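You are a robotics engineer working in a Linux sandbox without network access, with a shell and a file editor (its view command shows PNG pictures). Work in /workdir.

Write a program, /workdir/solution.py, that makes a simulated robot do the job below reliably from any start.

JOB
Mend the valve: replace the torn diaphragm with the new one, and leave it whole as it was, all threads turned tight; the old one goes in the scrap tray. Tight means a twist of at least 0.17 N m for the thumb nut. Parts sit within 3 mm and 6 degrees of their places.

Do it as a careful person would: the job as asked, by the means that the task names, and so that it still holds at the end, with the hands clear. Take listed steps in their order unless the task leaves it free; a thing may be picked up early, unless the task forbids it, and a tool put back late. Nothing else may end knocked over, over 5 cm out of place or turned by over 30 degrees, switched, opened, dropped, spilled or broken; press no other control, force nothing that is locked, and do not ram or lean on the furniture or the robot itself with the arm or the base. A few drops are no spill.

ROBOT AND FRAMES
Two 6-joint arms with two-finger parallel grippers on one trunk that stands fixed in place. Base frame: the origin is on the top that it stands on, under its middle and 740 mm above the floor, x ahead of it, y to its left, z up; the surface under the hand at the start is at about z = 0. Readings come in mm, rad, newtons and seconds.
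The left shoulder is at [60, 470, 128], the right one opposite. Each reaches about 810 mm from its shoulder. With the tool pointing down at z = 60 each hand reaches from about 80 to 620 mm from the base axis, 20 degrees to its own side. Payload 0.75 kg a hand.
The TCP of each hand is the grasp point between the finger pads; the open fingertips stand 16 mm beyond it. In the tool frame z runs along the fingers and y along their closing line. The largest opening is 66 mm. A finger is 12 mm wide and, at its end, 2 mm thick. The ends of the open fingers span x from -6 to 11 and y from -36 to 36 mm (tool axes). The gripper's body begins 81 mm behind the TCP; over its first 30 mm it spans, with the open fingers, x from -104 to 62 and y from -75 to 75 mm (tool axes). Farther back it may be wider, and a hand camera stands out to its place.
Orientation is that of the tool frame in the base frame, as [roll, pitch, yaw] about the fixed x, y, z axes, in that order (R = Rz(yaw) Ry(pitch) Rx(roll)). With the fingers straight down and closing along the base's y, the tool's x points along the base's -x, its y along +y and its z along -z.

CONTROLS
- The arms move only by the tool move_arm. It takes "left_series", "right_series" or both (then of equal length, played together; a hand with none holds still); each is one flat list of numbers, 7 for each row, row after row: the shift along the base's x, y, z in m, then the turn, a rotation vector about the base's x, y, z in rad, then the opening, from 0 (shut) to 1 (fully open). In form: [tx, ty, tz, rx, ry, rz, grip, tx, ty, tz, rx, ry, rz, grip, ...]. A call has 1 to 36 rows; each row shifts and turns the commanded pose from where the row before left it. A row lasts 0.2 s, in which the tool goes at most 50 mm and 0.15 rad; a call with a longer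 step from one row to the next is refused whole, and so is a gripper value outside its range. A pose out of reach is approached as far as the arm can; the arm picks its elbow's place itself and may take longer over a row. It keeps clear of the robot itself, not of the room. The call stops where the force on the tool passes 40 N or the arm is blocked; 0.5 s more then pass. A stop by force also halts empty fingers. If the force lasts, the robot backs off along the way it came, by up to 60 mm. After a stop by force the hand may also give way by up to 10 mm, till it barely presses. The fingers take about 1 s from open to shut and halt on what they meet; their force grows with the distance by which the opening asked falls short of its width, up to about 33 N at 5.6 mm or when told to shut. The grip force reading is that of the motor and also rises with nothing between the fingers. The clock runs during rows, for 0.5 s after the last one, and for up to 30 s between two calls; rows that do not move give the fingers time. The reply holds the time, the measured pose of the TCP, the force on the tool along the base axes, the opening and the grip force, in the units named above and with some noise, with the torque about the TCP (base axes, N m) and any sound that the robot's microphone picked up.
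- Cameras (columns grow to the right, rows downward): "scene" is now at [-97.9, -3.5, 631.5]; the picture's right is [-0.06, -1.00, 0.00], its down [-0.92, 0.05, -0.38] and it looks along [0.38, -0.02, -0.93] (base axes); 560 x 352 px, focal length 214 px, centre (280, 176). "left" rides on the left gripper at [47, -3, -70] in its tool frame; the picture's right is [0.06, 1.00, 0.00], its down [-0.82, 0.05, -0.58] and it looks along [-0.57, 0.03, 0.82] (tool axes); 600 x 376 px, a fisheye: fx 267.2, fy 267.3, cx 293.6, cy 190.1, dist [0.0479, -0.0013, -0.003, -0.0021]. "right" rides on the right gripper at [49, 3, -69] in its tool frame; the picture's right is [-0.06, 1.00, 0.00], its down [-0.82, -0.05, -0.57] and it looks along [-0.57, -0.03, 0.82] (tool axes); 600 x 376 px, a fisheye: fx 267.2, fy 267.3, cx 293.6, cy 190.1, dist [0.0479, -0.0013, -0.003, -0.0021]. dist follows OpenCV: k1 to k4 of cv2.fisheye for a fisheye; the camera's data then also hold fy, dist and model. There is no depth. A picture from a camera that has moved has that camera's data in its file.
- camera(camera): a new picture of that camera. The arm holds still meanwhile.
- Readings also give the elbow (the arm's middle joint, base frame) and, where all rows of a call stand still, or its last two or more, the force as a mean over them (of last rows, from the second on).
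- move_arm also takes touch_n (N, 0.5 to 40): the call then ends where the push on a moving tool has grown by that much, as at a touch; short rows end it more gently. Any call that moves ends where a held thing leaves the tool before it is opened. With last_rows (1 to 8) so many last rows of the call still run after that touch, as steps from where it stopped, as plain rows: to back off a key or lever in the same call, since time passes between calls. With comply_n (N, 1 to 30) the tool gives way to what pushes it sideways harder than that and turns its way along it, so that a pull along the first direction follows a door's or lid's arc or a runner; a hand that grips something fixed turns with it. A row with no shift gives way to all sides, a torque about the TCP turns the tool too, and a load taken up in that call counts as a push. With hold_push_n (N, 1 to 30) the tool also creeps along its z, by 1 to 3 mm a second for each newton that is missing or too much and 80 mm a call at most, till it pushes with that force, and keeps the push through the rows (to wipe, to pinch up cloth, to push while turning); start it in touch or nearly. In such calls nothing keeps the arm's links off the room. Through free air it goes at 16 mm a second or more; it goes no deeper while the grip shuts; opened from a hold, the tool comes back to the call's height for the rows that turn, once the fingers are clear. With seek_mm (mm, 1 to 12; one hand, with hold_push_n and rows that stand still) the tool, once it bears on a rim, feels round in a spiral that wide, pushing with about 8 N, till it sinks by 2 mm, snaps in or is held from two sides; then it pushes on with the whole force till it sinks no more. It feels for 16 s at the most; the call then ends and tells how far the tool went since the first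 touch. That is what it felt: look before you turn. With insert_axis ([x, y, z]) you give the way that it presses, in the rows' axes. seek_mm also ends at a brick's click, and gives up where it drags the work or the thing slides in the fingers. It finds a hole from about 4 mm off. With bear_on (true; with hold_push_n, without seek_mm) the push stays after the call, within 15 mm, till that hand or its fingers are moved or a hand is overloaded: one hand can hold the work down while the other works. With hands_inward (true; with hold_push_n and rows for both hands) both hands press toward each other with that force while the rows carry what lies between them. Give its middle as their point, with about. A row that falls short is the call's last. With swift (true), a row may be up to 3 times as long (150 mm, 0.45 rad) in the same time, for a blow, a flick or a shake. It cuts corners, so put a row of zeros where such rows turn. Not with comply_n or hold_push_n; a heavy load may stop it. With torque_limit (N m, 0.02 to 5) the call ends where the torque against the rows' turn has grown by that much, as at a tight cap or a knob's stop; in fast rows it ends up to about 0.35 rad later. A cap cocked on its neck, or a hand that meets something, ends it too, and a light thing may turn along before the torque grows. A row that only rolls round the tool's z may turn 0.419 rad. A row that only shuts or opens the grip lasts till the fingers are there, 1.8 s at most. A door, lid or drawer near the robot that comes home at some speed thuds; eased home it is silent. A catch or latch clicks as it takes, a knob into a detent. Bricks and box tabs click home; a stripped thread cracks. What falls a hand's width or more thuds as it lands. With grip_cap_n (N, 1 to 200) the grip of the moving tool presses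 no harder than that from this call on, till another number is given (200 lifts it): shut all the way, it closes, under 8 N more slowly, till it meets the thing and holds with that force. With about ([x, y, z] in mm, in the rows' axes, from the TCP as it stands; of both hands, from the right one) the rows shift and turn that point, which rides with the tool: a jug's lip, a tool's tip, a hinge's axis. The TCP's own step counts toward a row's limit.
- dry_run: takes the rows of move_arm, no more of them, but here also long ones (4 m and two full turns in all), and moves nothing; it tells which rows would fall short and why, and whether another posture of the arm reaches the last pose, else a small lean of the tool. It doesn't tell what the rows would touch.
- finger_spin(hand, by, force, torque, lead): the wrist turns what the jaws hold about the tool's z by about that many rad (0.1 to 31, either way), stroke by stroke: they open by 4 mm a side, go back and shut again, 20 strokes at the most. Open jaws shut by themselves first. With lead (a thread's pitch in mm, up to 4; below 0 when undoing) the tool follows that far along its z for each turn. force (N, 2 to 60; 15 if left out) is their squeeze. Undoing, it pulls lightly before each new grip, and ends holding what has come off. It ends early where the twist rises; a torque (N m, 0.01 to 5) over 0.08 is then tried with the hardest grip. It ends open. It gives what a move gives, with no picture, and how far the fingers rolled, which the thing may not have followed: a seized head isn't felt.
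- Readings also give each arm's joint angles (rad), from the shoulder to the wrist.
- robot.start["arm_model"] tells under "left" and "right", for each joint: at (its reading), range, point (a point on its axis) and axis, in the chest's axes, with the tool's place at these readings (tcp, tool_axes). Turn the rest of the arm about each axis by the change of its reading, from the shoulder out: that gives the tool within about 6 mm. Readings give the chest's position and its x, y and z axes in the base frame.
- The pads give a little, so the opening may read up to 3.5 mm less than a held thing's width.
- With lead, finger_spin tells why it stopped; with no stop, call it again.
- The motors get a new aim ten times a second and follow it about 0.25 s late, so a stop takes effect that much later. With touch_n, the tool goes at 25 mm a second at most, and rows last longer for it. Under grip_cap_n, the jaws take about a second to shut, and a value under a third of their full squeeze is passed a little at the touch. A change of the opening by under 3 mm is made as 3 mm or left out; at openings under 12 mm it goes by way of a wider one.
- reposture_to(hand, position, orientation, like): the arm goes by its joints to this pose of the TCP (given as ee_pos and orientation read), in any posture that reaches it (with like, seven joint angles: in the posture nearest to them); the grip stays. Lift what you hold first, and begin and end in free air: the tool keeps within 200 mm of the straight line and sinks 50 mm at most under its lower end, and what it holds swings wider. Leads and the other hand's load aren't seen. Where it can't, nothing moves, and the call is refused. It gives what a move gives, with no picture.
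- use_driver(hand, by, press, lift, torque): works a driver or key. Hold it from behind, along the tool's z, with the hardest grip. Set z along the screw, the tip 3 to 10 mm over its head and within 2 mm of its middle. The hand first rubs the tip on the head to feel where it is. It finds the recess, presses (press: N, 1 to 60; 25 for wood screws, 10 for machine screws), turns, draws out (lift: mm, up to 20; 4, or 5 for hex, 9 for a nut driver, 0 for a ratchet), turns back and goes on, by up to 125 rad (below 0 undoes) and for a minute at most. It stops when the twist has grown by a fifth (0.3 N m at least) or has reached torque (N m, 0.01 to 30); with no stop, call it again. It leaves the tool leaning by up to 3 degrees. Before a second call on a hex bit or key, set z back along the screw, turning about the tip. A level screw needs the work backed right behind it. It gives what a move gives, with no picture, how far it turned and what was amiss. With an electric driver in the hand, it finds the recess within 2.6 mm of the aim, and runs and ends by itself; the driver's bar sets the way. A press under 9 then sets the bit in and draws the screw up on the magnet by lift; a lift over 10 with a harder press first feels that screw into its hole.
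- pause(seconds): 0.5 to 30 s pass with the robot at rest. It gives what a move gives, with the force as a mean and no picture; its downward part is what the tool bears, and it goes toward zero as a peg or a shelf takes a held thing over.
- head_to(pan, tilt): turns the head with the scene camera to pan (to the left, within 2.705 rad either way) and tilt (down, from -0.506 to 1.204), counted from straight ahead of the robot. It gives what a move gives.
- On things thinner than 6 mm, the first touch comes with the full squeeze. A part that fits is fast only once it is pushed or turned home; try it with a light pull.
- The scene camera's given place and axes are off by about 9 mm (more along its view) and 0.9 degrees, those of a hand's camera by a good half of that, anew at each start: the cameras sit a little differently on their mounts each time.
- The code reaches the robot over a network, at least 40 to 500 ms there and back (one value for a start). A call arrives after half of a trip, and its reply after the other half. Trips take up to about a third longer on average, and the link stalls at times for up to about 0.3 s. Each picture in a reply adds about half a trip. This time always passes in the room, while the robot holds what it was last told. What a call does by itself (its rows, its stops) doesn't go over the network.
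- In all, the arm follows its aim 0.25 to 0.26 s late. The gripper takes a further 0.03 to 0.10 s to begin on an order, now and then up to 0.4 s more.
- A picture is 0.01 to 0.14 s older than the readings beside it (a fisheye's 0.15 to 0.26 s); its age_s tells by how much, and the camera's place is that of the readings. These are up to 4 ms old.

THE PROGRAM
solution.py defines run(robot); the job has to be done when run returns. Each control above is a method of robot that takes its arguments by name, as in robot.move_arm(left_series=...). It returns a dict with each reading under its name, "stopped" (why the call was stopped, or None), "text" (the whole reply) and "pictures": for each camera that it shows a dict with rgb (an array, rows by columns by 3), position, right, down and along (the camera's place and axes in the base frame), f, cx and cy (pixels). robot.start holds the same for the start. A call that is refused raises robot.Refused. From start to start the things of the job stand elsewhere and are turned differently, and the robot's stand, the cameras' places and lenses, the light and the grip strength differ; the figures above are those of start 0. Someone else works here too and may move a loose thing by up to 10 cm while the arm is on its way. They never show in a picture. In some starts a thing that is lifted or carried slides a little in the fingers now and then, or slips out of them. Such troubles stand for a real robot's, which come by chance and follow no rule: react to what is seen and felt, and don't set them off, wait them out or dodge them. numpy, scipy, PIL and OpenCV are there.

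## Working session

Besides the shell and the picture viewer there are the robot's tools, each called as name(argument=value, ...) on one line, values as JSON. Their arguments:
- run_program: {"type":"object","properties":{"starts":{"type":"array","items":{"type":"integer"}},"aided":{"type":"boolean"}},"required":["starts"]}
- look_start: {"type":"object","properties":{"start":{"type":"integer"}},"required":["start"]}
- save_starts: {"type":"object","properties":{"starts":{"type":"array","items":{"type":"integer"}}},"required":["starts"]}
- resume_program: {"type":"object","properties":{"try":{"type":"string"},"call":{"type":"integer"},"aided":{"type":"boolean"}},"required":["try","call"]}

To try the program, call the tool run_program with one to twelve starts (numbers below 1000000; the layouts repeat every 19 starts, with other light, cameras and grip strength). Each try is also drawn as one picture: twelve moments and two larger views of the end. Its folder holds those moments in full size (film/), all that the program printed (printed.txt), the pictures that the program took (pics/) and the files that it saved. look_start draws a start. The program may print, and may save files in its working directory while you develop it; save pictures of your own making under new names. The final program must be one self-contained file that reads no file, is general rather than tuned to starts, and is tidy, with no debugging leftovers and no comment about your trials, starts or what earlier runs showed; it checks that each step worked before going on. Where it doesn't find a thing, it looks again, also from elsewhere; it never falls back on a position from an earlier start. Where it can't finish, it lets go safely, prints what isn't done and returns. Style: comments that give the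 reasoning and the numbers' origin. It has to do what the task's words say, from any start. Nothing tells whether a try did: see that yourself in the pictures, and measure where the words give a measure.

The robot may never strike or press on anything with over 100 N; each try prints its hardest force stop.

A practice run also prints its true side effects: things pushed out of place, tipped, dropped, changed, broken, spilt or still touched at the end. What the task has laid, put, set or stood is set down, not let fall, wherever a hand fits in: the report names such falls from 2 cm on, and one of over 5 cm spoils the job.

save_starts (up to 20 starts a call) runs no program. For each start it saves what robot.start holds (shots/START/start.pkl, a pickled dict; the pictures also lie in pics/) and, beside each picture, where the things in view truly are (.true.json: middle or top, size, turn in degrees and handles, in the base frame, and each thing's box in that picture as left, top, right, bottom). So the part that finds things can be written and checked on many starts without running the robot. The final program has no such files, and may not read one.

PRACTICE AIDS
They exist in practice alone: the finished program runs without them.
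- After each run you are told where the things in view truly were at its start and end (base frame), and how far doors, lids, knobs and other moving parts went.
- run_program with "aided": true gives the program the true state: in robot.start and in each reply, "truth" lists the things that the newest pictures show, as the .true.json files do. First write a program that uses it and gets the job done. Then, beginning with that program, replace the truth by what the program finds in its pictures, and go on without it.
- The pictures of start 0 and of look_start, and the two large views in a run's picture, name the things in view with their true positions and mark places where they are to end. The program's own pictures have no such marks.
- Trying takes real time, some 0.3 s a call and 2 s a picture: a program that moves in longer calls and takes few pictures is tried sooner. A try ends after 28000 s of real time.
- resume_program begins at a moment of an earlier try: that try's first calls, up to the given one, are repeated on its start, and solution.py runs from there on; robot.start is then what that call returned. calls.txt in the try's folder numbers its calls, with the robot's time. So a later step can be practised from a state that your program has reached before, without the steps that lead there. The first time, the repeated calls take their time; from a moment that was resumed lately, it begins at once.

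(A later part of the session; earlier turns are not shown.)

```bash
cd /workdir/dev; ls -la . src; cat src/10_geom.py src/20_vision.py
```

```text
.:
total 88
drwxr-xr-x 3 agent agent 4096 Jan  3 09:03 .
drwxr-xr-x 7 agent agent 4096 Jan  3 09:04 ..
-rw-r--r-- 1 agent agent 1742 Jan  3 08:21 base0.py
-rwxr-xr-x 1 agent agent  193 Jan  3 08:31 build.sh
-rw-r--r-- 1 agent agent 1004 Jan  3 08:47 dbg.py
-rw-r--r-- 1 agent agent 3457 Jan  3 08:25 fit1.py
-rw-r--r-- 1 agent agent 1517 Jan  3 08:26 fit2.py
-rw-r--r-- 1 agent agent 1281 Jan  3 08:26 fit3.py
-rw-r--r-- 1 agent agent 1557 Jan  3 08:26 fit4.py
-rw-r--r-- 1 agent agent 1118 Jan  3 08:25 kin.py
-rw-r--r-- 1 agent agent 2994 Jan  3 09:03 lib.py
-rw-r--r-- 1 agent agent  568 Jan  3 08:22 mont.py
-rw-r--r-- 1 agent agent 1112 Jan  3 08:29 plot1.py
drwxr-xr-x 2 agent agent 4096 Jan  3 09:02 src
-rw-r--r-- 1 agent agent 1064 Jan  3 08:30 t1.py
-rw-r--r-- 1 agent agent 1395 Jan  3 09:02 t2.py
-rw-r--r-- 1 agent agent 1036 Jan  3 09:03 t3.py
-rw-r--r-- 1 agent agent 1291 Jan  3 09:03 t4.py
-rw-r--r-- 1 agent agent 2728 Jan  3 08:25 vis0.py
-rw-r--r-- 1 agent agent 1399 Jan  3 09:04 x0.py
-rw-r--r-- 1 agent agent 3256 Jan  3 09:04 x1.py

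src:
total 40
drwxr-xr-x 2 agent agent  4096 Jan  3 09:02 .
drwxr-xr-x 3 agent agent  4096 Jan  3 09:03 ..
-rw-r--r-- 1 agent agent  3136 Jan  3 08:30 10_geom.py
-rw-r--r-- 1 agent agent 11358 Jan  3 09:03 20_vision.py
-rw-r--r-- 1 agent agent  4471 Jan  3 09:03 30_shapes.py
-rw-r--r-- 1 agent agent  7491 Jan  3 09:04 40_arm.py
import itertools

import cv2
import numpy as np
from scipy.ndimage import gaussian_filter1d
from scipy.optimize import least_squares
from scipy.spatial import ConvexHull
from scipy.spatial.transform import Rotation


class Trouble(Exception):
    """A step did not work and its own retries are used up."""


# ------------------------------------------------------------------ poses
# A pose is a 4 x 4 matrix in mm; a twist is a shift followed by a rotation vector.

DEG = np.pi / 180
inv = np.linalg.inv
norm = np.linalg.norm


def pose(shift=(0, 0, 0), turn=(0, 0, 0)):
    m = np.eye(4)
    m[:3, :3] = cv2.Rodrigues(np.array(turn, float))[0]
    m[:3, 3] = shift
    return m


def frame(origin, axes):
    return pose(origin, Rotation.from_matrix(axes).as_rotvec())


def turn_of(m):
    return Rotation.from_matrix(m[:3, :3]).as_rotvec()


def between(a, b):
    """The twist, in the parent's axes and about a's origin, that takes pose a to pose b."""
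    return np.r_[b[:3, 3] - a[:3, 3], turn_of(b[:3, :3] @ a[:3, :3].T)]


def moved(m, twist):
    out = pose(turn=twist[3:]) @ m
    out[:3, 3] = m[:3, 3] + twist[:3]
    return out


def raised(m, by):
    return pose((0, 0, by)) @ m


def at_height(m, z):
    return raised(m, z - m[2, 3])


def apply(m, points):
    return np.asarray(points, float) @ m[:3, :3].T + m[:3, 3]


def upright(x, y, z=0.0, yaw=0.0):
    return pose((x, y, z), (0, 0, yaw))


def yaw_of(m):
    """The heading, taken from the y axis so that it serves parts and the tool alike."""
    return np.arctan2(-m[0, 1], m[1, 1])


def tilt_of(m):
    return np.arccos(np.clip(m[2, 2], -1, 1))


def wrap(angle, period=2 * np.pi):
    return (angle + period / 2) % period - period / 2


def pointing_down(point, yaw, lean=0.0):
    """The tool pose whose camera looks toward yaw; lean swings the fingertips that way."""
    return upright(*point, yaw) @ pose(turn=(0, np.pi - lean, 0))


class Solid:
    """A convex body, for telling what hides what and what would bump into what."""

    def __init__(self, corners):
        self.corners = np.array(corners, float)
        self.planes = np.unique(ConvexHull(self.corners).equations.round(5), axis=0)

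    def entry(self, eye, points, margin=0.0):
        """How far (0 to 1) along each line from eye to a point the body is met; inf if not."""
        start = self.planes[:, :3] @ eye + self.planes[:, 3] - margin
        slope = (points - eye) @ self.planes[:, :3].T + 1e-9
        cross = -start / slope
        enter = np.where(slope < 0, cross, 0).max(1)
        leave = np.where(slope > 0, cross, 1).min(1)
        return np.where(enter < leave, enter, np.inf)

    def distance(self, points):
        """A lower bound of each point's distance from the body; negative inside it."""
        return (points @ self.planes[:, :3].T + self.planes[:, 3]).max(1)


def drum(radius, foot, top, x=0.0, y=0.0):
    angles = np.arange(16) * np.pi / 8
    return Solid([(x + radius * np.cos(a), y + radius * np.sin(a), z)
                  for a in angles for z in (foot, top)])


def block(xs, ys, zs):
    return Solid(list(itertools.product(xs, ys, zs)))


# ----------------------------------------------------------------- seeing

YELLOW, GREEN, BLUE, RED, WOOD, LIGHT = range(6)


def ramp(value, low, high):
    return np.clip((value - low) / (high - low), 0, 1)


class View:
    """A picture, its lens, and the pose that its camera is believed to have."""

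    def __init__(self, data):
        self.pose = frame(data["position"], np.array([data["right"], data["down"], data["along"]]).T)
        self.focal = np.array([data["f"], data.get("fy", data["f"])])
        self.centre = np.array([data["cx"], data["cy"]])
        self.dist = data.get("dist")
        self.size = np.array(data["rgb"].shape[1::-1])
        self.hiding = []  # (pose in the camera's frame, solid) of the fingers and what they hold

        # The grey bench fills much of every picture, so it is the white balance: it becomes 1, 1, 1.
        rgb = data["rgb"].astype(np.float32)
        sample = cv2.blur(rgb, (5, 5))[::4, ::4].reshape(-1, 3) + 1
        if self.dist is not None:
            sample = sample[:len(sample) // 2]
        grey = sample[(sample.min(1) > 0.7 * sample.max(1))
                      & (sample.mean(1) > 0.5 * np.percentile(sample.mean(1), 90))]
        rgb /= np.median(grey if len(grey) else sample, axis=0)

        # Plain colour differences place an edge without bias ...
        r, g, b = cv2.split(rgb)
        self.shades = [r + 0.3 * g - 1.3 * b, 2 * g - 1.3 * r - 0.7 * b, b - r, r - g, r - b, (r + g + b) / 3]
        # ... and ratios, which shadows leave alone, tell what a pixel belongs to (0 to 1).
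        r, g, b = cv2.split(cv2.GaussianBlur(rgb, (0, 0), 0.8))
        most = np.maximum(np.maximum(r, g), b) + 0.1
        yellow, red = (np.minimum(r, g) - b) / most, (r - np.maximum(g, b)) / most
        self.classes = [ramp(yellow, 0.33, 0.48),
                        ramp((g - np.maximum(r, b)) / most, 0.06, 0.18),
                        ramp((b - np.maximum(r, g)) / most, 0.15, 0.3),
                        ramp(red, 0.38, 0.5),
                        ramp(np.minimum(yellow, red), 0.08, 0.16) * ramp(yellow, 0.5, 0.4),
                        ramp((r + g + b) / 3, 0.25, 0.8)]

    def bend(self, angle):
        return np.polyval(np.r_[self.dist[::-1], 1], angle ** 2)

    def project(self, points):
        """Points in the camera's frame to pixels."""
        if self.dist is None:
            return points[..., :2] / np.maximum(points[..., 2:], 1) * self.focal + self.centre
        radius = np.hypot(points[..., :1], points[..., 1:2]) + 1e-9
        angle = np.arctan2(radius, points[..., 2:])
        return points[..., :2] / radius * angle * self.bend(np.minimum(angle, 1.3)) * self.focal + self.centre

    def pixels(self, points):
        return self.project(apply(inv(self.pose), points))

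    def on_level(self, pixels, z):
        """Where the rays through these pixels meet the height z."""
        flat = (np.asarray(pixels, float) - self.centre) / self.focal
        radius = norm(flat, axis=-1, keepdims=True) + 1e-9
        angle = np.arctan(radius)
        if self.dist is not None:
            for _ in range(6):
                angle = radius / self.bend(angle)
        rays = np.concatenate([flat / radius * np.sin(angle), np.cos(angle)], -1) @ self.pose[:3, :3].T
        return self.pose[:3, 3] + rays * (z - self.pose[2, 3]) / np.minimum(rays[..., 2:], -0.01)

    def inside(self, pixels, border=4):
        within = ((pixels > border) & (pixels < self.size - 1 - border)).all(-1)
        if self.dist is not None:  # the fisheye's circle ends 1.17 focal lengths out
            within &= norm((pixels - self.centre) / self.focal, axis=-1) < 1.12
        return within

    def clear(self, points):
        """Which points of the camera's frame lie in the picture and not behind the hand or its load."""
        seen = self.inside(self.project(points))
        for place, solid in self.hiding:
            back = inv(place)
            seen &= np.isinf(solid.entry(back[:3, 3], apply(back, points), 1.0))
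        return seen

    def blobs(self, colour, least):
        """The pixels of each patch of this colour, largest first."""
        count, labels, stats, _ = cv2.connectedComponentsWithStats((self.classes[colour] > 0.5).astype(np.uint8))
        order = sorted(range(1, count), key=lambda i: -stats[i, cv2.CC_STAT_AREA])
        return [np.argwhere(labels == i)[:, ::-1] for i in order if stats[i, cv2.CC_STAT_AREA] >= least]


def sample(layers, colours, pixels):
    """For each edge point (row), the layer of its colour at several pixels (columns)."""
    out = np.zeros(pixels.shape[:2], np.float32)
    for colour in np.unique(colours):
        rows = colours == colour
        out[rows] = cv2.remap(layers[int(colour)], pixels[rows].astype(np.float32), None,
                              cv2.INTER_LINEAR, borderMode=cv2.BORDER_REPLICATE)
    return out


# An outline is an array with one row for each edge point: its place, the edge's direction,
# the direction in which its colour fades, and that colour.

def ring(eye, centre, radius, colour, side="all", fades=1, count=36):
    """A level circle; side picks the half that faces the eye or the one that faces away."""
    angles = np.arange(count) * 2 * np.pi / count
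    out = np.c_[np.cos(angles), np.sin(angles), np.zeros(count)]
    points = centre + radius * out
    facing = ((eye - points) * out).sum(1) / norm(eye - points, axis=1)
    keep = {"all": facing < 2, "near": facing > 0.25, "far": facing < 0}[side]
    return np.c_[points, np.cross((0, 0, 1), out), fades * out, np.full(count, colour)][keep]


def line(a, b, fades, colour, count):
    a, b = np.array(a, float), np.array(b, float)
    points = a + (b - a) * (np.arange(count)[:, None] + 0.5) / count
    return np.c_[points, np.tile(np.r_[(b - a) / norm(b - a), fades, colour], (count, 1))]


def flanks(eye, x, y, radius, foot, top, colour, fades=1, count=5):
    """The two sides of an upright cylinder's silhouette."""
    away = np.hypot(eye[0] - x, eye[1] - y)
    if away < 1.3 * radius:
        return np.zeros((0, 10))
    rows = []
    for way in (1, -1):
        angle = np.arctan2(eye[1] - y, eye[0] - x) + way * np.arccos(radius / away)
        out = np.array([np.cos(angle), np.sin(angle), 0])
        rows.append(line((x, y, foot) + radius * out, (x, y, top) + radius * out, fades * out, colour, count))
    return np.vstack(rows)


def visible_outline(view, shape, place):
    """The outline points of a shape at this place (base frame) that the view can see."""
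    to_camera = inv(view.pose) @ place
    eye = inv(to_camera)[:3, 3]
    outline = shape.outline(eye)
    seen = view.clear(apply(to_camera, outline[:, :3]))
    for solid in shape.solids:  # shrunk a little, or a body would hide its own edges
        seen &= np.isinf(solid.entry(eye, outline[:, :3], -0.4))
    return outline[seen]


def in_picture(view, outline, to_camera):
    """The outline's pixels, and its normals in the picture, pointing where the colour fades."""
    pixels, ahead, aside = (view.project(apply(to_camera, outline[:, :3] + 0.1 * step))
                            for step in (0, outline[:, 3:6], outline[:, 6:9]))
    normals = (ahead - pixels)[:, ::-1] * (1, -1)
    normals /= norm(normals, axis=1, keepdims=True) + 1e-12
    return pixels, normals * np.sign((normals * (aside - pixels)).sum(1, keepdims=True))


def find_edges(view, outline, to_camera, reach):
    """For each outline point, the steepest fade of its colour within reach pixels along the normal."""
    pixels, normals = in_picture(view, outline, to_camera)
    steps = np.arange(-reach - 1.5, reach + 1.6, 0.5)
    profile = sample(view.shades, outline[:, 9], pixels[:, None] + normals[:, None] * steps[:, None])
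    fade = -2 * gaussian_filter1d(profile, 1.4, axis=1, order=1, mode="nearest")
    best = fade[:, 3:-3].argmax(1) + 3
    before, peak, after = (fade[np.arange(len(best)), best + k] for k in (-1, 0, 1))
    found = (peak >= before) & (peak >= after) & (peak > 0.05)  # the grain makes up to 0.04 a pixel
    offset = steps[best] + 0.25 * (before - after) / np.minimum(before - 2 * peak + after, -1e-6)
    return found, (pixels + normals * offset[:, None])[found], normals[found]


def contrast(view, outline, pixels, normals, width):
    """How well the colours change across the outline (-1 to 1), for each column of trial pixels."""
    step = width * normals[:, None]
    return (sample(view.classes, outline[:, 9], pixels - step)
            - sample(view.classes, outline[:, 9], pixels + step)).mean(0)


def search(view, shape, guess, reach, yaws=(0.0,)):
    """Slide a shape over the level at which it is guessed; give the place where its colours fit best."""
    steps = np.linspace(-reach, reach, 2 * min(12, int(reach)) + 1)
    shifts = np.array([(x, y, 0) for x in steps for y in steps])
    best, best_score = guess, 0.0
    for yaw in yaws:
        place = moved(guess, np.r_[0, 0, 0, 0, 0, yaw])
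        outline = visible_outline(view, shape, place)
        if len(outline) < 8:
            continue
        _, normals = in_picture(view, outline, inv(view.pose) @ place)
        trials = view.pixels(apply(place, outline[:, :3])[:, None] + shifts)
        score = contrast(view, outline, trials, normals, 2) + contrast(view, outline, trials, normals, 5)
        if score.max() > best_score:
            best, best_score = pose(shifts[score.argmax()]) @ place, score.max()
    return best


def refine(sightings, twist, spread, reach):
    """Robust Gauss-Newton steps that lay outlines on the edges found near them.

    sightings holds (view, outline, twist -> pose in the camera's frame); spread is how far each
    entry of the twist is expected to lie from zero. Gives the twist and the share of points that fit.
    """
    edges = [find_edges(view, outline, to_camera(twist), reach) for view, outline, to_camera in sightings]

    def misfit(t):
        return np.concatenate([((view.project(apply(to_camera(t), outline[found, :3])) - pixels) * normals).sum(1)
                               for (view, outline, to_camera), (found, pixels, normals) in zip(sightings, edges)])

    error = misfit(twist)
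    slopes = np.array([(misfit(twist + 1e-3 * step) - error) * 1e3 for step in np.diag(spread)]).T
    step = np.zeros(len(twist))
    for scale in np.geomspace(reach / 2, max(0.35, reach / 6), 6):
        # Neighbouring edge points err together, so each counts as if good to 0.7 pixel only.
        weighted = slopes.T / (1 + ((error + slopes @ step) / scale) ** 2) / max(0.7, scale) ** 2
        step = -np.linalg.solve(weighted @ slopes + np.eye(len(twist)), weighted @ error + twist / spread)
    twist = twist + step * spread
    return twist, (abs(misfit(twist)) < 0.9).sum() / sum(len(outline) for _, outline, _ in sightings)


def fit(view, shape, guess, spread, reaches=(6, 4, 3, 2)):
    """The place of a shape near the guess, and the share of its visible outline that is found there."""
    spread = np.array(spread, float)
    twist, share, back = np.zeros(6), 0.0, inv(view.pose)
    for reach in reaches:
        outline = visible_outline(view, shape, moved(guess, twist))
        if len(outline) < 12:
            return guess, 0.0
        twist, share = refine([(view, outline, lambda t: back @ moved(guess, t))], twist, spread, reach)
    return moved(guess, twist), share
```

```bash
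cd /workdir/dev; cat src/30_shapes.py src/40_arm.py
```

```text
# ----------------------------------------------------------------- shapes
# Sizes in mm, measured by fitting these outlines to hand camera pictures from several sides.

STUDS = [(42.0, 42.0), (-42.0, -42.0), (42.0, -42.0), (-42.0, 42.0)]  # crosswise, as a flange is done up
BODY_TOP = 70.0
NUT_SEAT = 78.0
NUT_HEIGHT = 15.0
TIPS = 16.0  # the fingertips stand this far beyond the TCP
WIDEST = 66.0
SIDES = np.array([(1, 0, 0), (0, 1, 0), (-1, 0, 0), (0, -1, 0)])


def finger_outline(opening):
    """Three straight edges of each finger in the tool frame: its end, its far side and its back."""
    rows = []
    for way in (1, -1):
        def at(x, out, z):
            return x, way * (opening / 2 + out), z
        rows += [line(at(6.5, 0.07, 16.2), at(-0.5, -0.04, 15.9), (0, way, 0), LIGHT, 8),
                 line(at(-2.0, 0.15, 13.9), at(-23.0, 6.1, -44.5), (0, way, 0), LIGHT, 24),
                 line(at(9.0, 3.3, 13.15), at(15.3, 16.7, -17.65), (-1, -way, 0), LIGHT, 20)]
    return np.vstack(rows)


def finger_solids(opening):
    blade = [(-1.3, 0, 16), (8.3, 0, 16), (-1.3, 2, 16), (8.4, 2, 16), (-28, 7.5, -58), (35, 7.5, -58),
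             (-10, 21, -27), (17, 21, -27), (-28, 34, -58), (30, 34, -58)]
    knuckle = list(itertools.product((15, 34), (6, 36), (-62, -36)))
    return [Solid([(x, way * (opening / 2 + out), z) for x, out, z in corners])
            for way in (1, -1) for corners in (blade, knuckle)]


class Nut:
    name = "thumb nut"
    solids = [drum(12.4, 5, NUT_HEIGHT), drum(7, 0, 5)]

    @staticmethod
    def outline(eye):
        return np.vstack([ring(eye, (0, 0, NUT_HEIGHT), 12.4, YELLOW),
                          ring(eye, (0, 0, NUT_HEIGHT), 3.0, YELLOW, fades=-1, count=14),
                          ring(eye, (0, 0, 5), 12.4, YELLOW, "near", count=24)])


class Bonnet:
    name = "bonnet"
    solids = [block((-54, 54), (-54, 54), (0, 8)), drum(24, 8, 34), drum(15, 34, 72)]

    @staticmethod
    def outline(eye):
        rows = [ring(eye, (0, 0, 45.4), 15, YELLOW, "near"), ring(eye, (0, 0, 60.4), 15, YELLOW, "near", -1)]
        for out in SIDES:
            middle = 54 * out + (0, 0, 0.3 if eye @ out > 54 else 7.8)
            along = 48 * np.cross(out, (0, 0, 1))
            rows.append(line(middle - along, middle + along, out, GREEN, 20))
        return np.vstack(rows)


class Body:
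    """The valve's body, its pipes (along y) and the board that they are screwed to."""

    solids = [block((-54, 54), (-54, 54), (58, BODY_TOP)), block((-24, 24), (-134, 134), (11, 60))]

    @staticmethod
    def outline(eye):
        rows = []
        for out in SIDES:
            middle, along = (50, 130, 0) * out, (45, 120, 0) * np.cross(out, (0, 0, 1))
            # Where the board's side shows, its upper and lower edge can't be told apart.
            if (eye - middle) @ out < 8:
                rows.append(line(middle - along + (0, 0, 11), middle + along + (0, 0, 11), out, WOOD, 24))
        return np.vstack(rows)


class Assembly:
    """Several shapes, each at its place in a common frame."""

    def __init__(self, members):
        self.members = members
        self.solids = [Solid(apply(place, solid.corners)) for shape, place in members for solid in shape.solids]

    def outline(self, eye):
        rows = []
        for shape, place in self.members:
            own = shape.outline(apply(inv(place), eye))
            turn = place[:3, :3].T
            rows.append(np.c_[apply(place, own[:, :3]), own[:, 3:6] @ turn, own[:, 6:9] @ turn, own[:, 9]])
        return np.vstack(rows)


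def mount_from_fingers(shots, given):
    """The camera's true pose in the tool frame, from pictures of the fingers at known openings."""
    steps = np.arange(-12, 12.1, 2)
    shifts = np.array(list(itertools.product(steps, repeat=3)))
    score = 0
    for view, opening in shots:
        outline = finger_outline(opening)
        _, normals = in_picture(view, outline, inv(given))
        trials = view.project(apply(inv(given), outline[:, None, :3] - shifts))
        score = score + contrast(view, outline, trials, normals, 3) + contrast(view, outline, trials, normals, 6)
    twist = np.r_[shifts[score.argmax()], 0, 0, 0]
    sightings = [(view, finger_outline(opening), lambda t: inv(moved(given, t))) for view, opening in shots]
    for reach in (8, 5, 3, 2):
        twist, share = refine(sightings, twist, np.array([5, 5, 5, 0.01, 0.01, 0.01]), reach)
    return moved(given, twist), share


# -------------------------------------------------------------------- arms

JOINTS = [0, 1, 3, 4, 5, 6]  # the third of the seven readings is a fixed joint
# Friction, from creeping each joint to and fro (rad): how far the command must lead before the
# joint follows, and how far off it lands once it has broken loose.
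SLACK = np.array([3, 10, 6, 4, 5, 3]) * 1e-3
SCATTER = np.array([1, 3, 1.6, 2.5, 2.5, 2]) * 1e-3
STILL = np.zeros(6)
FINE = np.array([0.5, 0.5, 1.5, 0.7 * DEG, 0.7 * DEG, 0.7 * DEG])


class Arm:
    """One arm. Its poses are true ones: the readings plus the joint errors that its camera has shown."""

    def __init__(self, robot, side):
        self.robot, self.side, self.reading = robot, side, robot.start
        model = robot.start["arm_model"][side]
        chest = frame(robot.start["chest position"], np.array(robot.start["chest axes"]).T)
        self.zero = np.array(model["at"])[JOINTS]
        self.limits = np.array(model["range"])[JOINTS]
        self.points = apply(chest, model["point"])[JOINTS]
        axes = np.array(model["axis"])[JOINTS] @ chest[:3, :3].T
        self.axes = axes / norm(axes, axis=1, keepdims=True)
        self.zero_tool = chest @ frame(model["tcp"], np.array(model["tool_axes"]).T)
        self.shoulder = self.points[1]
        self.given_mount = inv(self.read_pose()) @ View(robot.start["pictures"][side]).pose
        self.mount = self.given_mount
        self.joint_error = np.zeros(6)
        self.stand_error = np.zeros(6)
        self.local_error = np.zeros(6)  # what the last picture showed beyond these two
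        self.opening = WIDEST
        self.lead = np.zeros(6)  # where in its slack each joint's command is thought to be
        self.joints = self.zero
        self.note(robot.start)

    def read(self, name):
        return np.array(self.reading[f"{self.side}_{name}"], float)

    def read_pose(self):
        return pose(self.read("ee_pos"), Rotation.from_euler("xyz", self.read("orientation")).as_rotvec())

    def note(self, reply):
        self.reading = reply
        self.joints = self.solve(self.read_pose(), self.read("joint angles")[JOINTS])
        return reply

    def chain(self, joints):
        """The tool's pose and the Jacobian at these joint angles."""
        link, axes, points = np.eye(4), [], []
        for axis, point, angle in zip(self.axes, self.points, joints - self.zero):
            axes.append(link[:3, :3] @ axis)
            points.append(apply(link, point))
            link = link @ pose(point, axis * angle) @ pose(-point)
        tool = link @ self.zero_tool
        return tool, np.c_[np.cross(axes, tool[:3, 3] - points), axes].T

    def solve(self, target, joints):
        """The joint angles near these that give the pose, or come closest to it."""
        weight = np.array([1, 1, 1, 200, 200, 200])
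        for _ in range(40):
            tool, jacobian = self.chain(joints)
            error, jacobian = between(tool, target) * weight, jacobian * weight[:, None]
            if norm(error) < 0.01:
                break
            step = np.linalg.solve(jacobian.T @ jacobian + 20 * np.eye(6), jacobian.T @ error)
            joints = joints + step / max(1, abs(step).max() / 0.4)
        return joints

    @property
    def tool(self):
        return moved(self.chain(self.joints + self.joint_error)[0], self.stand_error + self.local_error)

    def posture(self, target):
        """The joint readings at which the tool would truly be at the target."""
        wrist = apply(target, (0, 0, -200)) - self.shoulder
        home = apply(self.zero_tool, (0, 0, -200)) - self.shoulder
        bearing = np.arctan2(wrist[1], wrist[0])
        waist = self.zero[0] + self.axes[0, 2] * wrap(bearing - np.arctan2(home[1], home[0]))
        roll = -np.sign(self.axes[5] @ self.zero_tool[:3, 2]) * wrap(yaw_of(target) - bearing)
        target = moved(target, -self.stand_error - self.local_error)
        return self.solve(target, np.array([waist, 0.3, 1.3, 0, 1.4, roll])) - self.joint_error

    def play(self, twists, openings=None, **options):
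        """One move_arm call with a row for each twist."""
        openings = [self.opening] * len(twists) if openings is None else openings
        self.opening = openings[-1]
        rows = [np.r_[twist[:3] / 1000, twist[3:], width / WIDEST] for twist, width in zip(twists, openings)]
        return self.note(self.robot.move_arm(**{f"{self.side}_series": np.concatenate(rows).tolist()}, **options))

    def grip(self, opening, **options):
        self.play([STILL] * 2, [opening] * 2, **options)
        return float(self.read("width"))

    def shift(self, change, pace, **options):
        """Move the command by these joint angles, along a straight line, pace mm a row."""
        before = self.joints
        start, end = self.chain(before)[0], self.chain(before + change)[0]
        # The heading takes the way that the wrist has to go, which may be the long one.
        spin = self.chain(before)[1][5, [0, 5]] @ change[[0, 5]]
        spin += wrap(yaw_of(end) - yaw_of(start) - spin)
        way = between(moved(start, np.r_[0, 0, 0, 0, 0, spin]), end)
        count = int(max(norm(way[:3]) / pace, (abs(spin) + norm(way[3:])) / 0.145)) + 1
        own_tilt = end[:3, :3].T @ way[3:]
        path = [moved(start, np.r_[way[:3], 0, 0, spin] * k) @ pose(turn=own_tilt * k)
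                for k in np.linspace(0, 1, count + 1)]
        twists = [between(a, b) for a, b in zip(path, path[1:])] + [STILL]  # pictures are 0.26 s old
        for first in range(0, len(twists), 36):
            if self.play(twists[first:first + 36], **options)["stopped"]:
                break
        self.lead = np.clip(self.lead + change, -SLACK, SLACK)
        return self.reading["stopped"]

    def go(self, target, pace=40, **options):
        change = self.posture(target) - self.joints
        return self.shift(self.past_slack(change, abs(change) > SLACK), pace, **options)

    def past_slack(self, change, chosen):
        return change + 0.7 * (np.sign(change) * SLACK - self.lead) * chosen

    def settle(self, target, tolerance=FINE, tries=12):
        """Nudge the tool onto the target, moving only those joints that help more than they scatter."""
        for attempt in range(tries + 1):
            error = between(self.tool, target) / tolerance
            if abs(error).max() < 1 or attempt == tries:
                break
            jacobian = self.chain(self.joints)[1] / tolerance[:, None]
            plans = []
            for chosen in np.array(list(itertools.product((False, True), repeat=6))[1:]):
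                change = np.zeros(6)
                change[chosen] = np.linalg.lstsq(jacobian[:, chosen], error, rcond=None)[0]
                cost = ((error - jacobian @ change) ** 2).sum() + 0.5 * ((jacobian * SCATTER)[:, chosen] ** 2).sum()
                plans.append((cost, self.past_slack(change, chosen)))
            # Free joints show up to 7 N of friction; more means that the hand bears on something.
            if self.shift(min(plans, key=lambda plan: plan[0])[1], 10) or norm(self.read("wrist_force")) > 12:
                break
        TRACE("settle", attempt, dg(error * tolerance))
        return abs(error).max()

    def look(self):
        view = View(self.robot.camera(camera=self.side)["pictures"][self.side])
        view.pose = self.tool @ self.mount
        view.hiding = [(inv(self.mount), solid) for solid in finger_solids(self.read("width"))]
        return view
```

```bash
cd /workdir/dev; cat dbg.py build.sh x0.py x1.py lib.py t4.py
```

```text
# ---- development only
import pickle, sys, time
np.set_printoptions(precision=2,suppress=True,linewidth=220)
def dg(t): return np.r_[t[:3],t[3:]/DEG]
_tf=open('trace.txt','w'); _lf=open('log.pkl','wb'); _n=[0,0.0]
def TRACE(*a):
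    print(f'[{_n[0]} {_n[1]:.0f}s]',*[round(float(x),3) if isinstance(x,(float,np.floating)) else x for x in a],file=_tf,flush=True)
def KEEP(*a): pickle.dump((_n[0],)+a,_lf); _lf.flush()
class Spy:
    def __init__(s,r): s._r=r; s.start=r.start; s.Refused=r.Refused; s.truth=r.start.get('truth'); KEEP('start',{},r.start)
    def __getattr__(s,k):
        f=getattr(s._r,k)
        def g(**kw):
            r=f(**kw); _n[0]+=1; _n[1]=r.get('t',_n[1]); KEEP(k,kw,r)
            if r.get('truth'): s.truth=r['truth']
            ex={a:b for a,b in r.items() if not a.startswith(('left','right','chest','head','stops so','stopped in')) and a not in('text','t','truth','pictures','taken') and b}
            if ex: TRACE('   reply',k,ex)
            return r
        return g
#!/bin/bash
# build.sh extra-files... : development build of solution.py
cd /workdir/dev; cat src/*.py dbg.py "$@" > ../solution.py; python3 -m py_compile ../solution.py; rm -rf ../__pycache__
def aim(A,shape,place,first=False):
    v=A.look()
    p=search(v,shape,place,25 if first else 5,np.arange(-9,10,3)*DEG if first else (0,)); p,sh=fit(v,shape,p,[10,10,10,.06,.06,.06] if first else [4,4,4,.02,.02,.02],(10,8,6,4,3,2) if first else (6,4,3,2))
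    true=place@inv(p)@A.tool; TRACE('aim',dg(between(A.tool,true)),sh)
    if sh>.5: A.local_error=A.local_error+between(A.tool,true); v.pose=A.tool@A.mount
    return v
def st(A,tag=''):
    TRACE(tag,'pos',A.tool[:3,3],'yaw',yaw_of(A.tool),'F',A.read('wrist_force'),'T',A.read('wrist_torque'),'w',A.read('width'),A.read('grasp_force'))
def tr(robot,name): return [(t['centre'],t['yaw'],t['tilt']) for t in robot.truth if name in t['name'] and 'centre' in t]
def left0(robot):
    A=Arm(robot,'left'); A.mount=moved(A.given_mount,np.r_[.96,0,1.5,-1.04*DEG,-.3*DEG,.53*DEG])
    A.joint_error=np.array([-0.17,0.14,-0.49,1.35,0.09,-2.51])*DEG; A.stand_error=np.array([-1.56,1.77,-1.2,0,0,0]); A.opening=min(66,float(A.read('width')))
    return A
G=upright(260,100)
V=Assembly([(Assembly([(Body,np.eye(4)),(Bonnet,upright(0,0,70))]),np.eye(4))]+[(Nut,upright(x,y,78)) for x,y in STUDS])
Z=np.zeros(6)
def roll(a):
    n=int(abs(a)/0.41)+1; return [np.r_[0,0,0,0,0,a/n]]*n
def over(p,yaw,x=3.0): return pointing_down(p,yaw)@pose((-x,0,-TIPS))
def travel(A,t,z=165):
    if A.tool[2,3]<z-5: A.go(at_height(A.tool,z),25)
    A.go(at_height(t,z))
def run(robot):
    robot=Spy(robot); A=left0(robot)
    A.go(pointing_down((218,142,200),-45*DEG)); aim(A,V,G,True)
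    spots=[(40,300),(40,230),(110,290),(30,160)]
    for i,(x,y) in enumerate(STUDS):
        b=np.arctan2(y+100-470,x+200); mid=wrap(np.arctan2(-y,-x)-b); lo=max(mid-39*DEG,-169*DEG); hi=min(mid+39*DEG,167*DEG); yaw=lo+b; S=hi-lo
        x+=260;y+=100; A.opening=33
        Vk=Assembly([V.members[0]]+V.members[i+1:]); V3=Assembly([V.members[0]]+V.members[i+2:])
        travel(A,over((x,y,0),yaw),185); A.go(over((x,y,106),yaw,2.5),20); aim(A,Vk,G); A.settle(over((x,y,103),yaw,2.5),FINE*2)
        A.go(over((x,y,87.5),yaw,2.5),8); st(A); z=78
        for k in range(70):
            t=over((x,y,z+9.5),yaw,2.5); e=between(A.tool,t)
            if abs(e/FINE).max()>3.5 or abs(e[2])>2.5: A.settle(t,FINE*[2,2,1,2,2,2]); e=between(A.tool,t)
            pull=[np.r_[0,0,4.5,0,0,0]]*2 if z>82.8 else []; z0=A.tool[2,3]
            tw=[Z]+roll(S)+pull; A.play(tw,[0]*len(tw)); e2=between(A.tool,over((x,y,z+9.5),yaw+S,2.5)); w=A.read('width'); F=A.read('wrist_force')
            z=min(84,z+S/2/np.pi)
            TRACE('STROKE',i,k,z,e[:3],e2[:3],w,F)
            if A.reading['stopped'] or w<20: return
            if pull and A.tool[2,3]-z0>2.5:
                A.go(raised(A.tool,8),4); TRACE('rise',A.tool[2,3]-z0,A.read('wrist_force'))
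                if A.tool[2,3]-z0>8: break
                A.go(at_height(A.tool,z0),5); pull=[]
            tw=[-p for p in pull]+[Z]+roll(-S)+[e*0.5]; A.play(tw,[0]*len(pull)+[32]*(len(tw)-len(pull)))
            if k%6==5:
                A.play([Z]); v=aim(A,V3,G); p,sh=fit(v,Nut,upright(x,y,z),[.2,.2,2,.003,.003,.003]); TRACE('NUT',k,z,p[:3,3],sh,[t for t in tr(robot,'nut') if norm(np.array(t[0][:2])-(x,y))<9]); 
        else: return
        A.go(raised(A.tool,10),5); st(A,'lift'); v=aim(A,V3,G)
        p,sh=fit(v,Nut,A.tool@pose((3,0,25.5),(0,np.pi,0)),[2,2,3,.05,.05,.005]); h=inv(A.tool)@p; TRACE('HELD',h[:3,3],h[:3,2],sh,p[:3,3],tr(robot,'nut'))
        t=over((*spots[i],h[2,3]-TIPS),-90*DEG); travel(A,t,185); A.local_error*=0; A.go(raised(t,20)); A.settle(raised(t,15),FINE*2); A.go(raised(t,-1),5); st(A,'down'); A.grip(34); A.go(raised(A.tool,40),15); v=A.look()
        p,sh=fit(v,Nut,upright(*spots[i]),[2,2,3,.05,.05,.005]); TRACE('PUT',p[:3,3],p[:3,2],sh,tr(robot,'nut'))
    A.opening=45; t=over((260,100,118),-90*DEG); travel(A,t,185); aim(A,Assembly(V.members[:1]),G); TRACE(tr(robot,'bonnet')); A.settle(raised(t,35),FINE*2); A.go(t,10); A.settle(t); A.grip(0); st(A,'shut'); A.look()
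    for k in range(3):
        if A.go(raised(t,20*k+20),5): return
        st(A); A.look(); TRACE(tr(robot,'bonnet'))
    t=over((115,115,48),-90*DEG); travel(A,t,200); A.go(raised(t,20)); A.settle(raised(t,15),FINE*2); A.go(raised(t,-1),5); st(A,'down'); A.grip(45); A.go(raised(A.tool,60),15); A.look(); TRACE(tr(robot,'bonnet'))
    A.opening=66; A.go(at_height(A.tool,170))
    for yaw,d,z in ((-90,50,170),(-130,20,140),(-45,20,140),(0,50,130),(30,20,170),(-90,0,130)):
        yaw*=DEG; A.go(pointing_down((260-d*np.cos(yaw),100-d*np.sin(yaw),z),yaw)); v=A.look(); KEEP('pose',v.pose,A.mount)
    TRACE([t for t in robot.truth if 'spring' in t['name'] or 'torn' in t['name']])
import glob,pickle,json,sys
for _f in sorted(glob.glob('/workdir/dev/src/*.py')): exec(compile(open(_f).read(),_f,'exec'))
np.set_printoptions(precision=2,suppress=True,linewidth=220)
def rd(r,side): return pose(r[side+'_ee_pos'],Rotation.from_euler('xyz',r[side+'_orientation']).as_rotvec())
def dg(t): return np.r_[t[:3],t[3:]/DEG]
def load(run):
    import os
    d=sorted(glob.glob(f'/workdir/runs/{run}*'))[0] if not os.path.isdir(f'/workdir/runs/{run}') else f'/workdir/runs/{run}'
    f=open(d+'/log.pkl','rb'); L=[]
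    while True:
        try: L.append(pickle.load(f))
        except Exception: return L
def TRACE(*a): pass
def br(x,g=0.7): return (255*(x/255.)**g).astype(np.uint8)
def grid(ims,cols,out='/workdir/m.png'):
    ims=list(ims)
    while len(ims)%cols: ims.append(ims[0]*0)
    cv2.imwrite(out,np.vstack([np.hstack(ims[i:i+cols]) for i in range(0,len(ims),cols)])[...,::-1])
def dimfit(VS,make,g0,free=True,reaches=(4,3,2)):
    """make(g)->shape in world frame. linearised fit of dimensions and view poses"""
    names=list(g0); g=np.array([g0[n] for n in names],float); N=len(VS); K=len(g)
    for reach in reaches:
        sh=make(dict(zip(names,g))); alts=[make(dict(zip(names,g+1e-3*e))) for e in np.eye(K)]; Js=[];Es=[]
        for k,v in enumerate(VS):
            M=inv(v.pose); eye=v.pose[:3,3]; o=sh.outline(eye); seen=v.clear(apply(M,o[:,:3]))
            for s in sh.solids: seen&=np.isinf(s.entry(eye,o[:,:3],-.4))
            f,px,n=find_edges(v,o[seen],M,reach); idx=np.flatnonzero(seen)[f]
            r=lambda MM,oo:((v.project(apply(MM,oo[idx,:3]))-px)*n).sum(1)
            e=r(M,o); J=np.zeros((len(e),K+6*N))
            for j,a in enumerate(alts):
                oo=a.outline(eye)
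                if len(oo)==len(o): J[:,j]=(r(M,oo)-e)*1e3
            if free:
                for j in range(6): J[:,K+6*k+j]=(r(M@moved(np.eye(4),np.eye(6)[j]*1e-5),o)-e)*1e5
            Js.append(J);Es.append(e)
        J=np.vstack(Js);e=np.concatenate(Es);x=np.zeros(J.shape[1])
        for sc in (2,1,.5,.35,.35,.35):
            W=J.T/(1+((e+J@x)/sc)**2); x=-np.linalg.solve(W@J+1e-2*np.eye(len(x)),W@e)
        g+=x[:K]
        for k,v in enumerate(VS): v.pose=inv(inv(v.pose)@moved(np.eye(4),x[K+6*k:K+6*k+6]))
    print(dict(zip(names,g.round(2).tolist())),np.median(abs(e+J@x))); return dict(zip(names,g))
def draw(v,rgb,items,k=2,crop=None,rot=True):
    im=cv2.resize(br(rgb),None,fx=k,fy=k,interpolation=cv2.INTER_CUBIC)
    for shape,place in items:
        o=visible_outline(v,shape,place)
        if not len(o): continue
        M=inv(v.pose)@place; f,px,n=find_edges(v,o,M,2); p=v.project(apply(M,o[:,:3])); good=np.zeros(len(o),bool); good[f]=abs(((p[f]-px)*n).sum(1))<.9
        for a,b in zip(p,good): cv2.circle(im,tuple(int(x) for x in np.round((a+.5)*k-.5)),1,(0,255,255) if b else (255,0,255),-1)
    if rot: im=im[::-1,::-1]
    if crop: im=im[int(crop[1]*k):int(crop[3]*k),int(crop[0]*k):int(crop[2]*k)]
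    return np.ascontiguousarray(im)
from lib import *
V=Assembly([(Body,np.eye(4)),(Bonnet,upright(0,0,70))]+[(Nut,upright(x,y,78)) for x,y in STUDS])
class R: pass
for run,s,cal,use in (('003_start0',0,[0,1,3],range(8,23)),('004_start7',7,[9,10,11],range(3,13)),('004_start11',11,[9,10,11],range(3,13))):
    L=pickle.load(open(f'/workdir/runs/{run}/log.pkl','rb')); r=R(); r.start=pickle.load(open(f'/workdir/shots/{s}/start.pkl','rb')); A=Arm(r,'left')
    P=[(View(e[5]['pictures'][e[1]]),L[i-1][5][e[1]+'_width'],rd(L[i-1][5],e[1]),L[i-1][5]) for i,e in enumerate(L[:60]) if e[0]=='pic']
    given=inv(P[cal[0]][2])@P[cal[0]][0].pose
    m,sh=mount_from_fingers([P[i][:2] for i in cal],given); g=upright(160 if s==7 else 260,100); S=[]
    for k in use:
        v,w,tool,rep=P[k]; A.note(rep)
        v.pose=tool@m; v.hiding=[(inv(m),x) for x in finger_solids(w)]
        p=search(v,V,g,25,np.arange(-9,10,3)*DEG); p,sh=fit(v,V,p,[10,10,10,.06,.06,.06],(10,8,6,4,3,2)); S.append((A.joints,g@inv(p)@tool))
    for off in (0.01,4):
        def res(x): return np.r_[np.concatenate([between(pose(x[6:9])@A.chain(q+x[:6])[0],t)/[.4,.4,.4,.003,.003,.003] for q,t in S]),x/np.r_[[.04]*6,[off]*3]]
        o=least_squares(res,np.zeros(9),x_scale='jac'); print(s,o.x[:6]/DEG,o.x[6:],np.sqrt((o.fun[:-9].reshape(-1,6)**2).mean(0)))
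```

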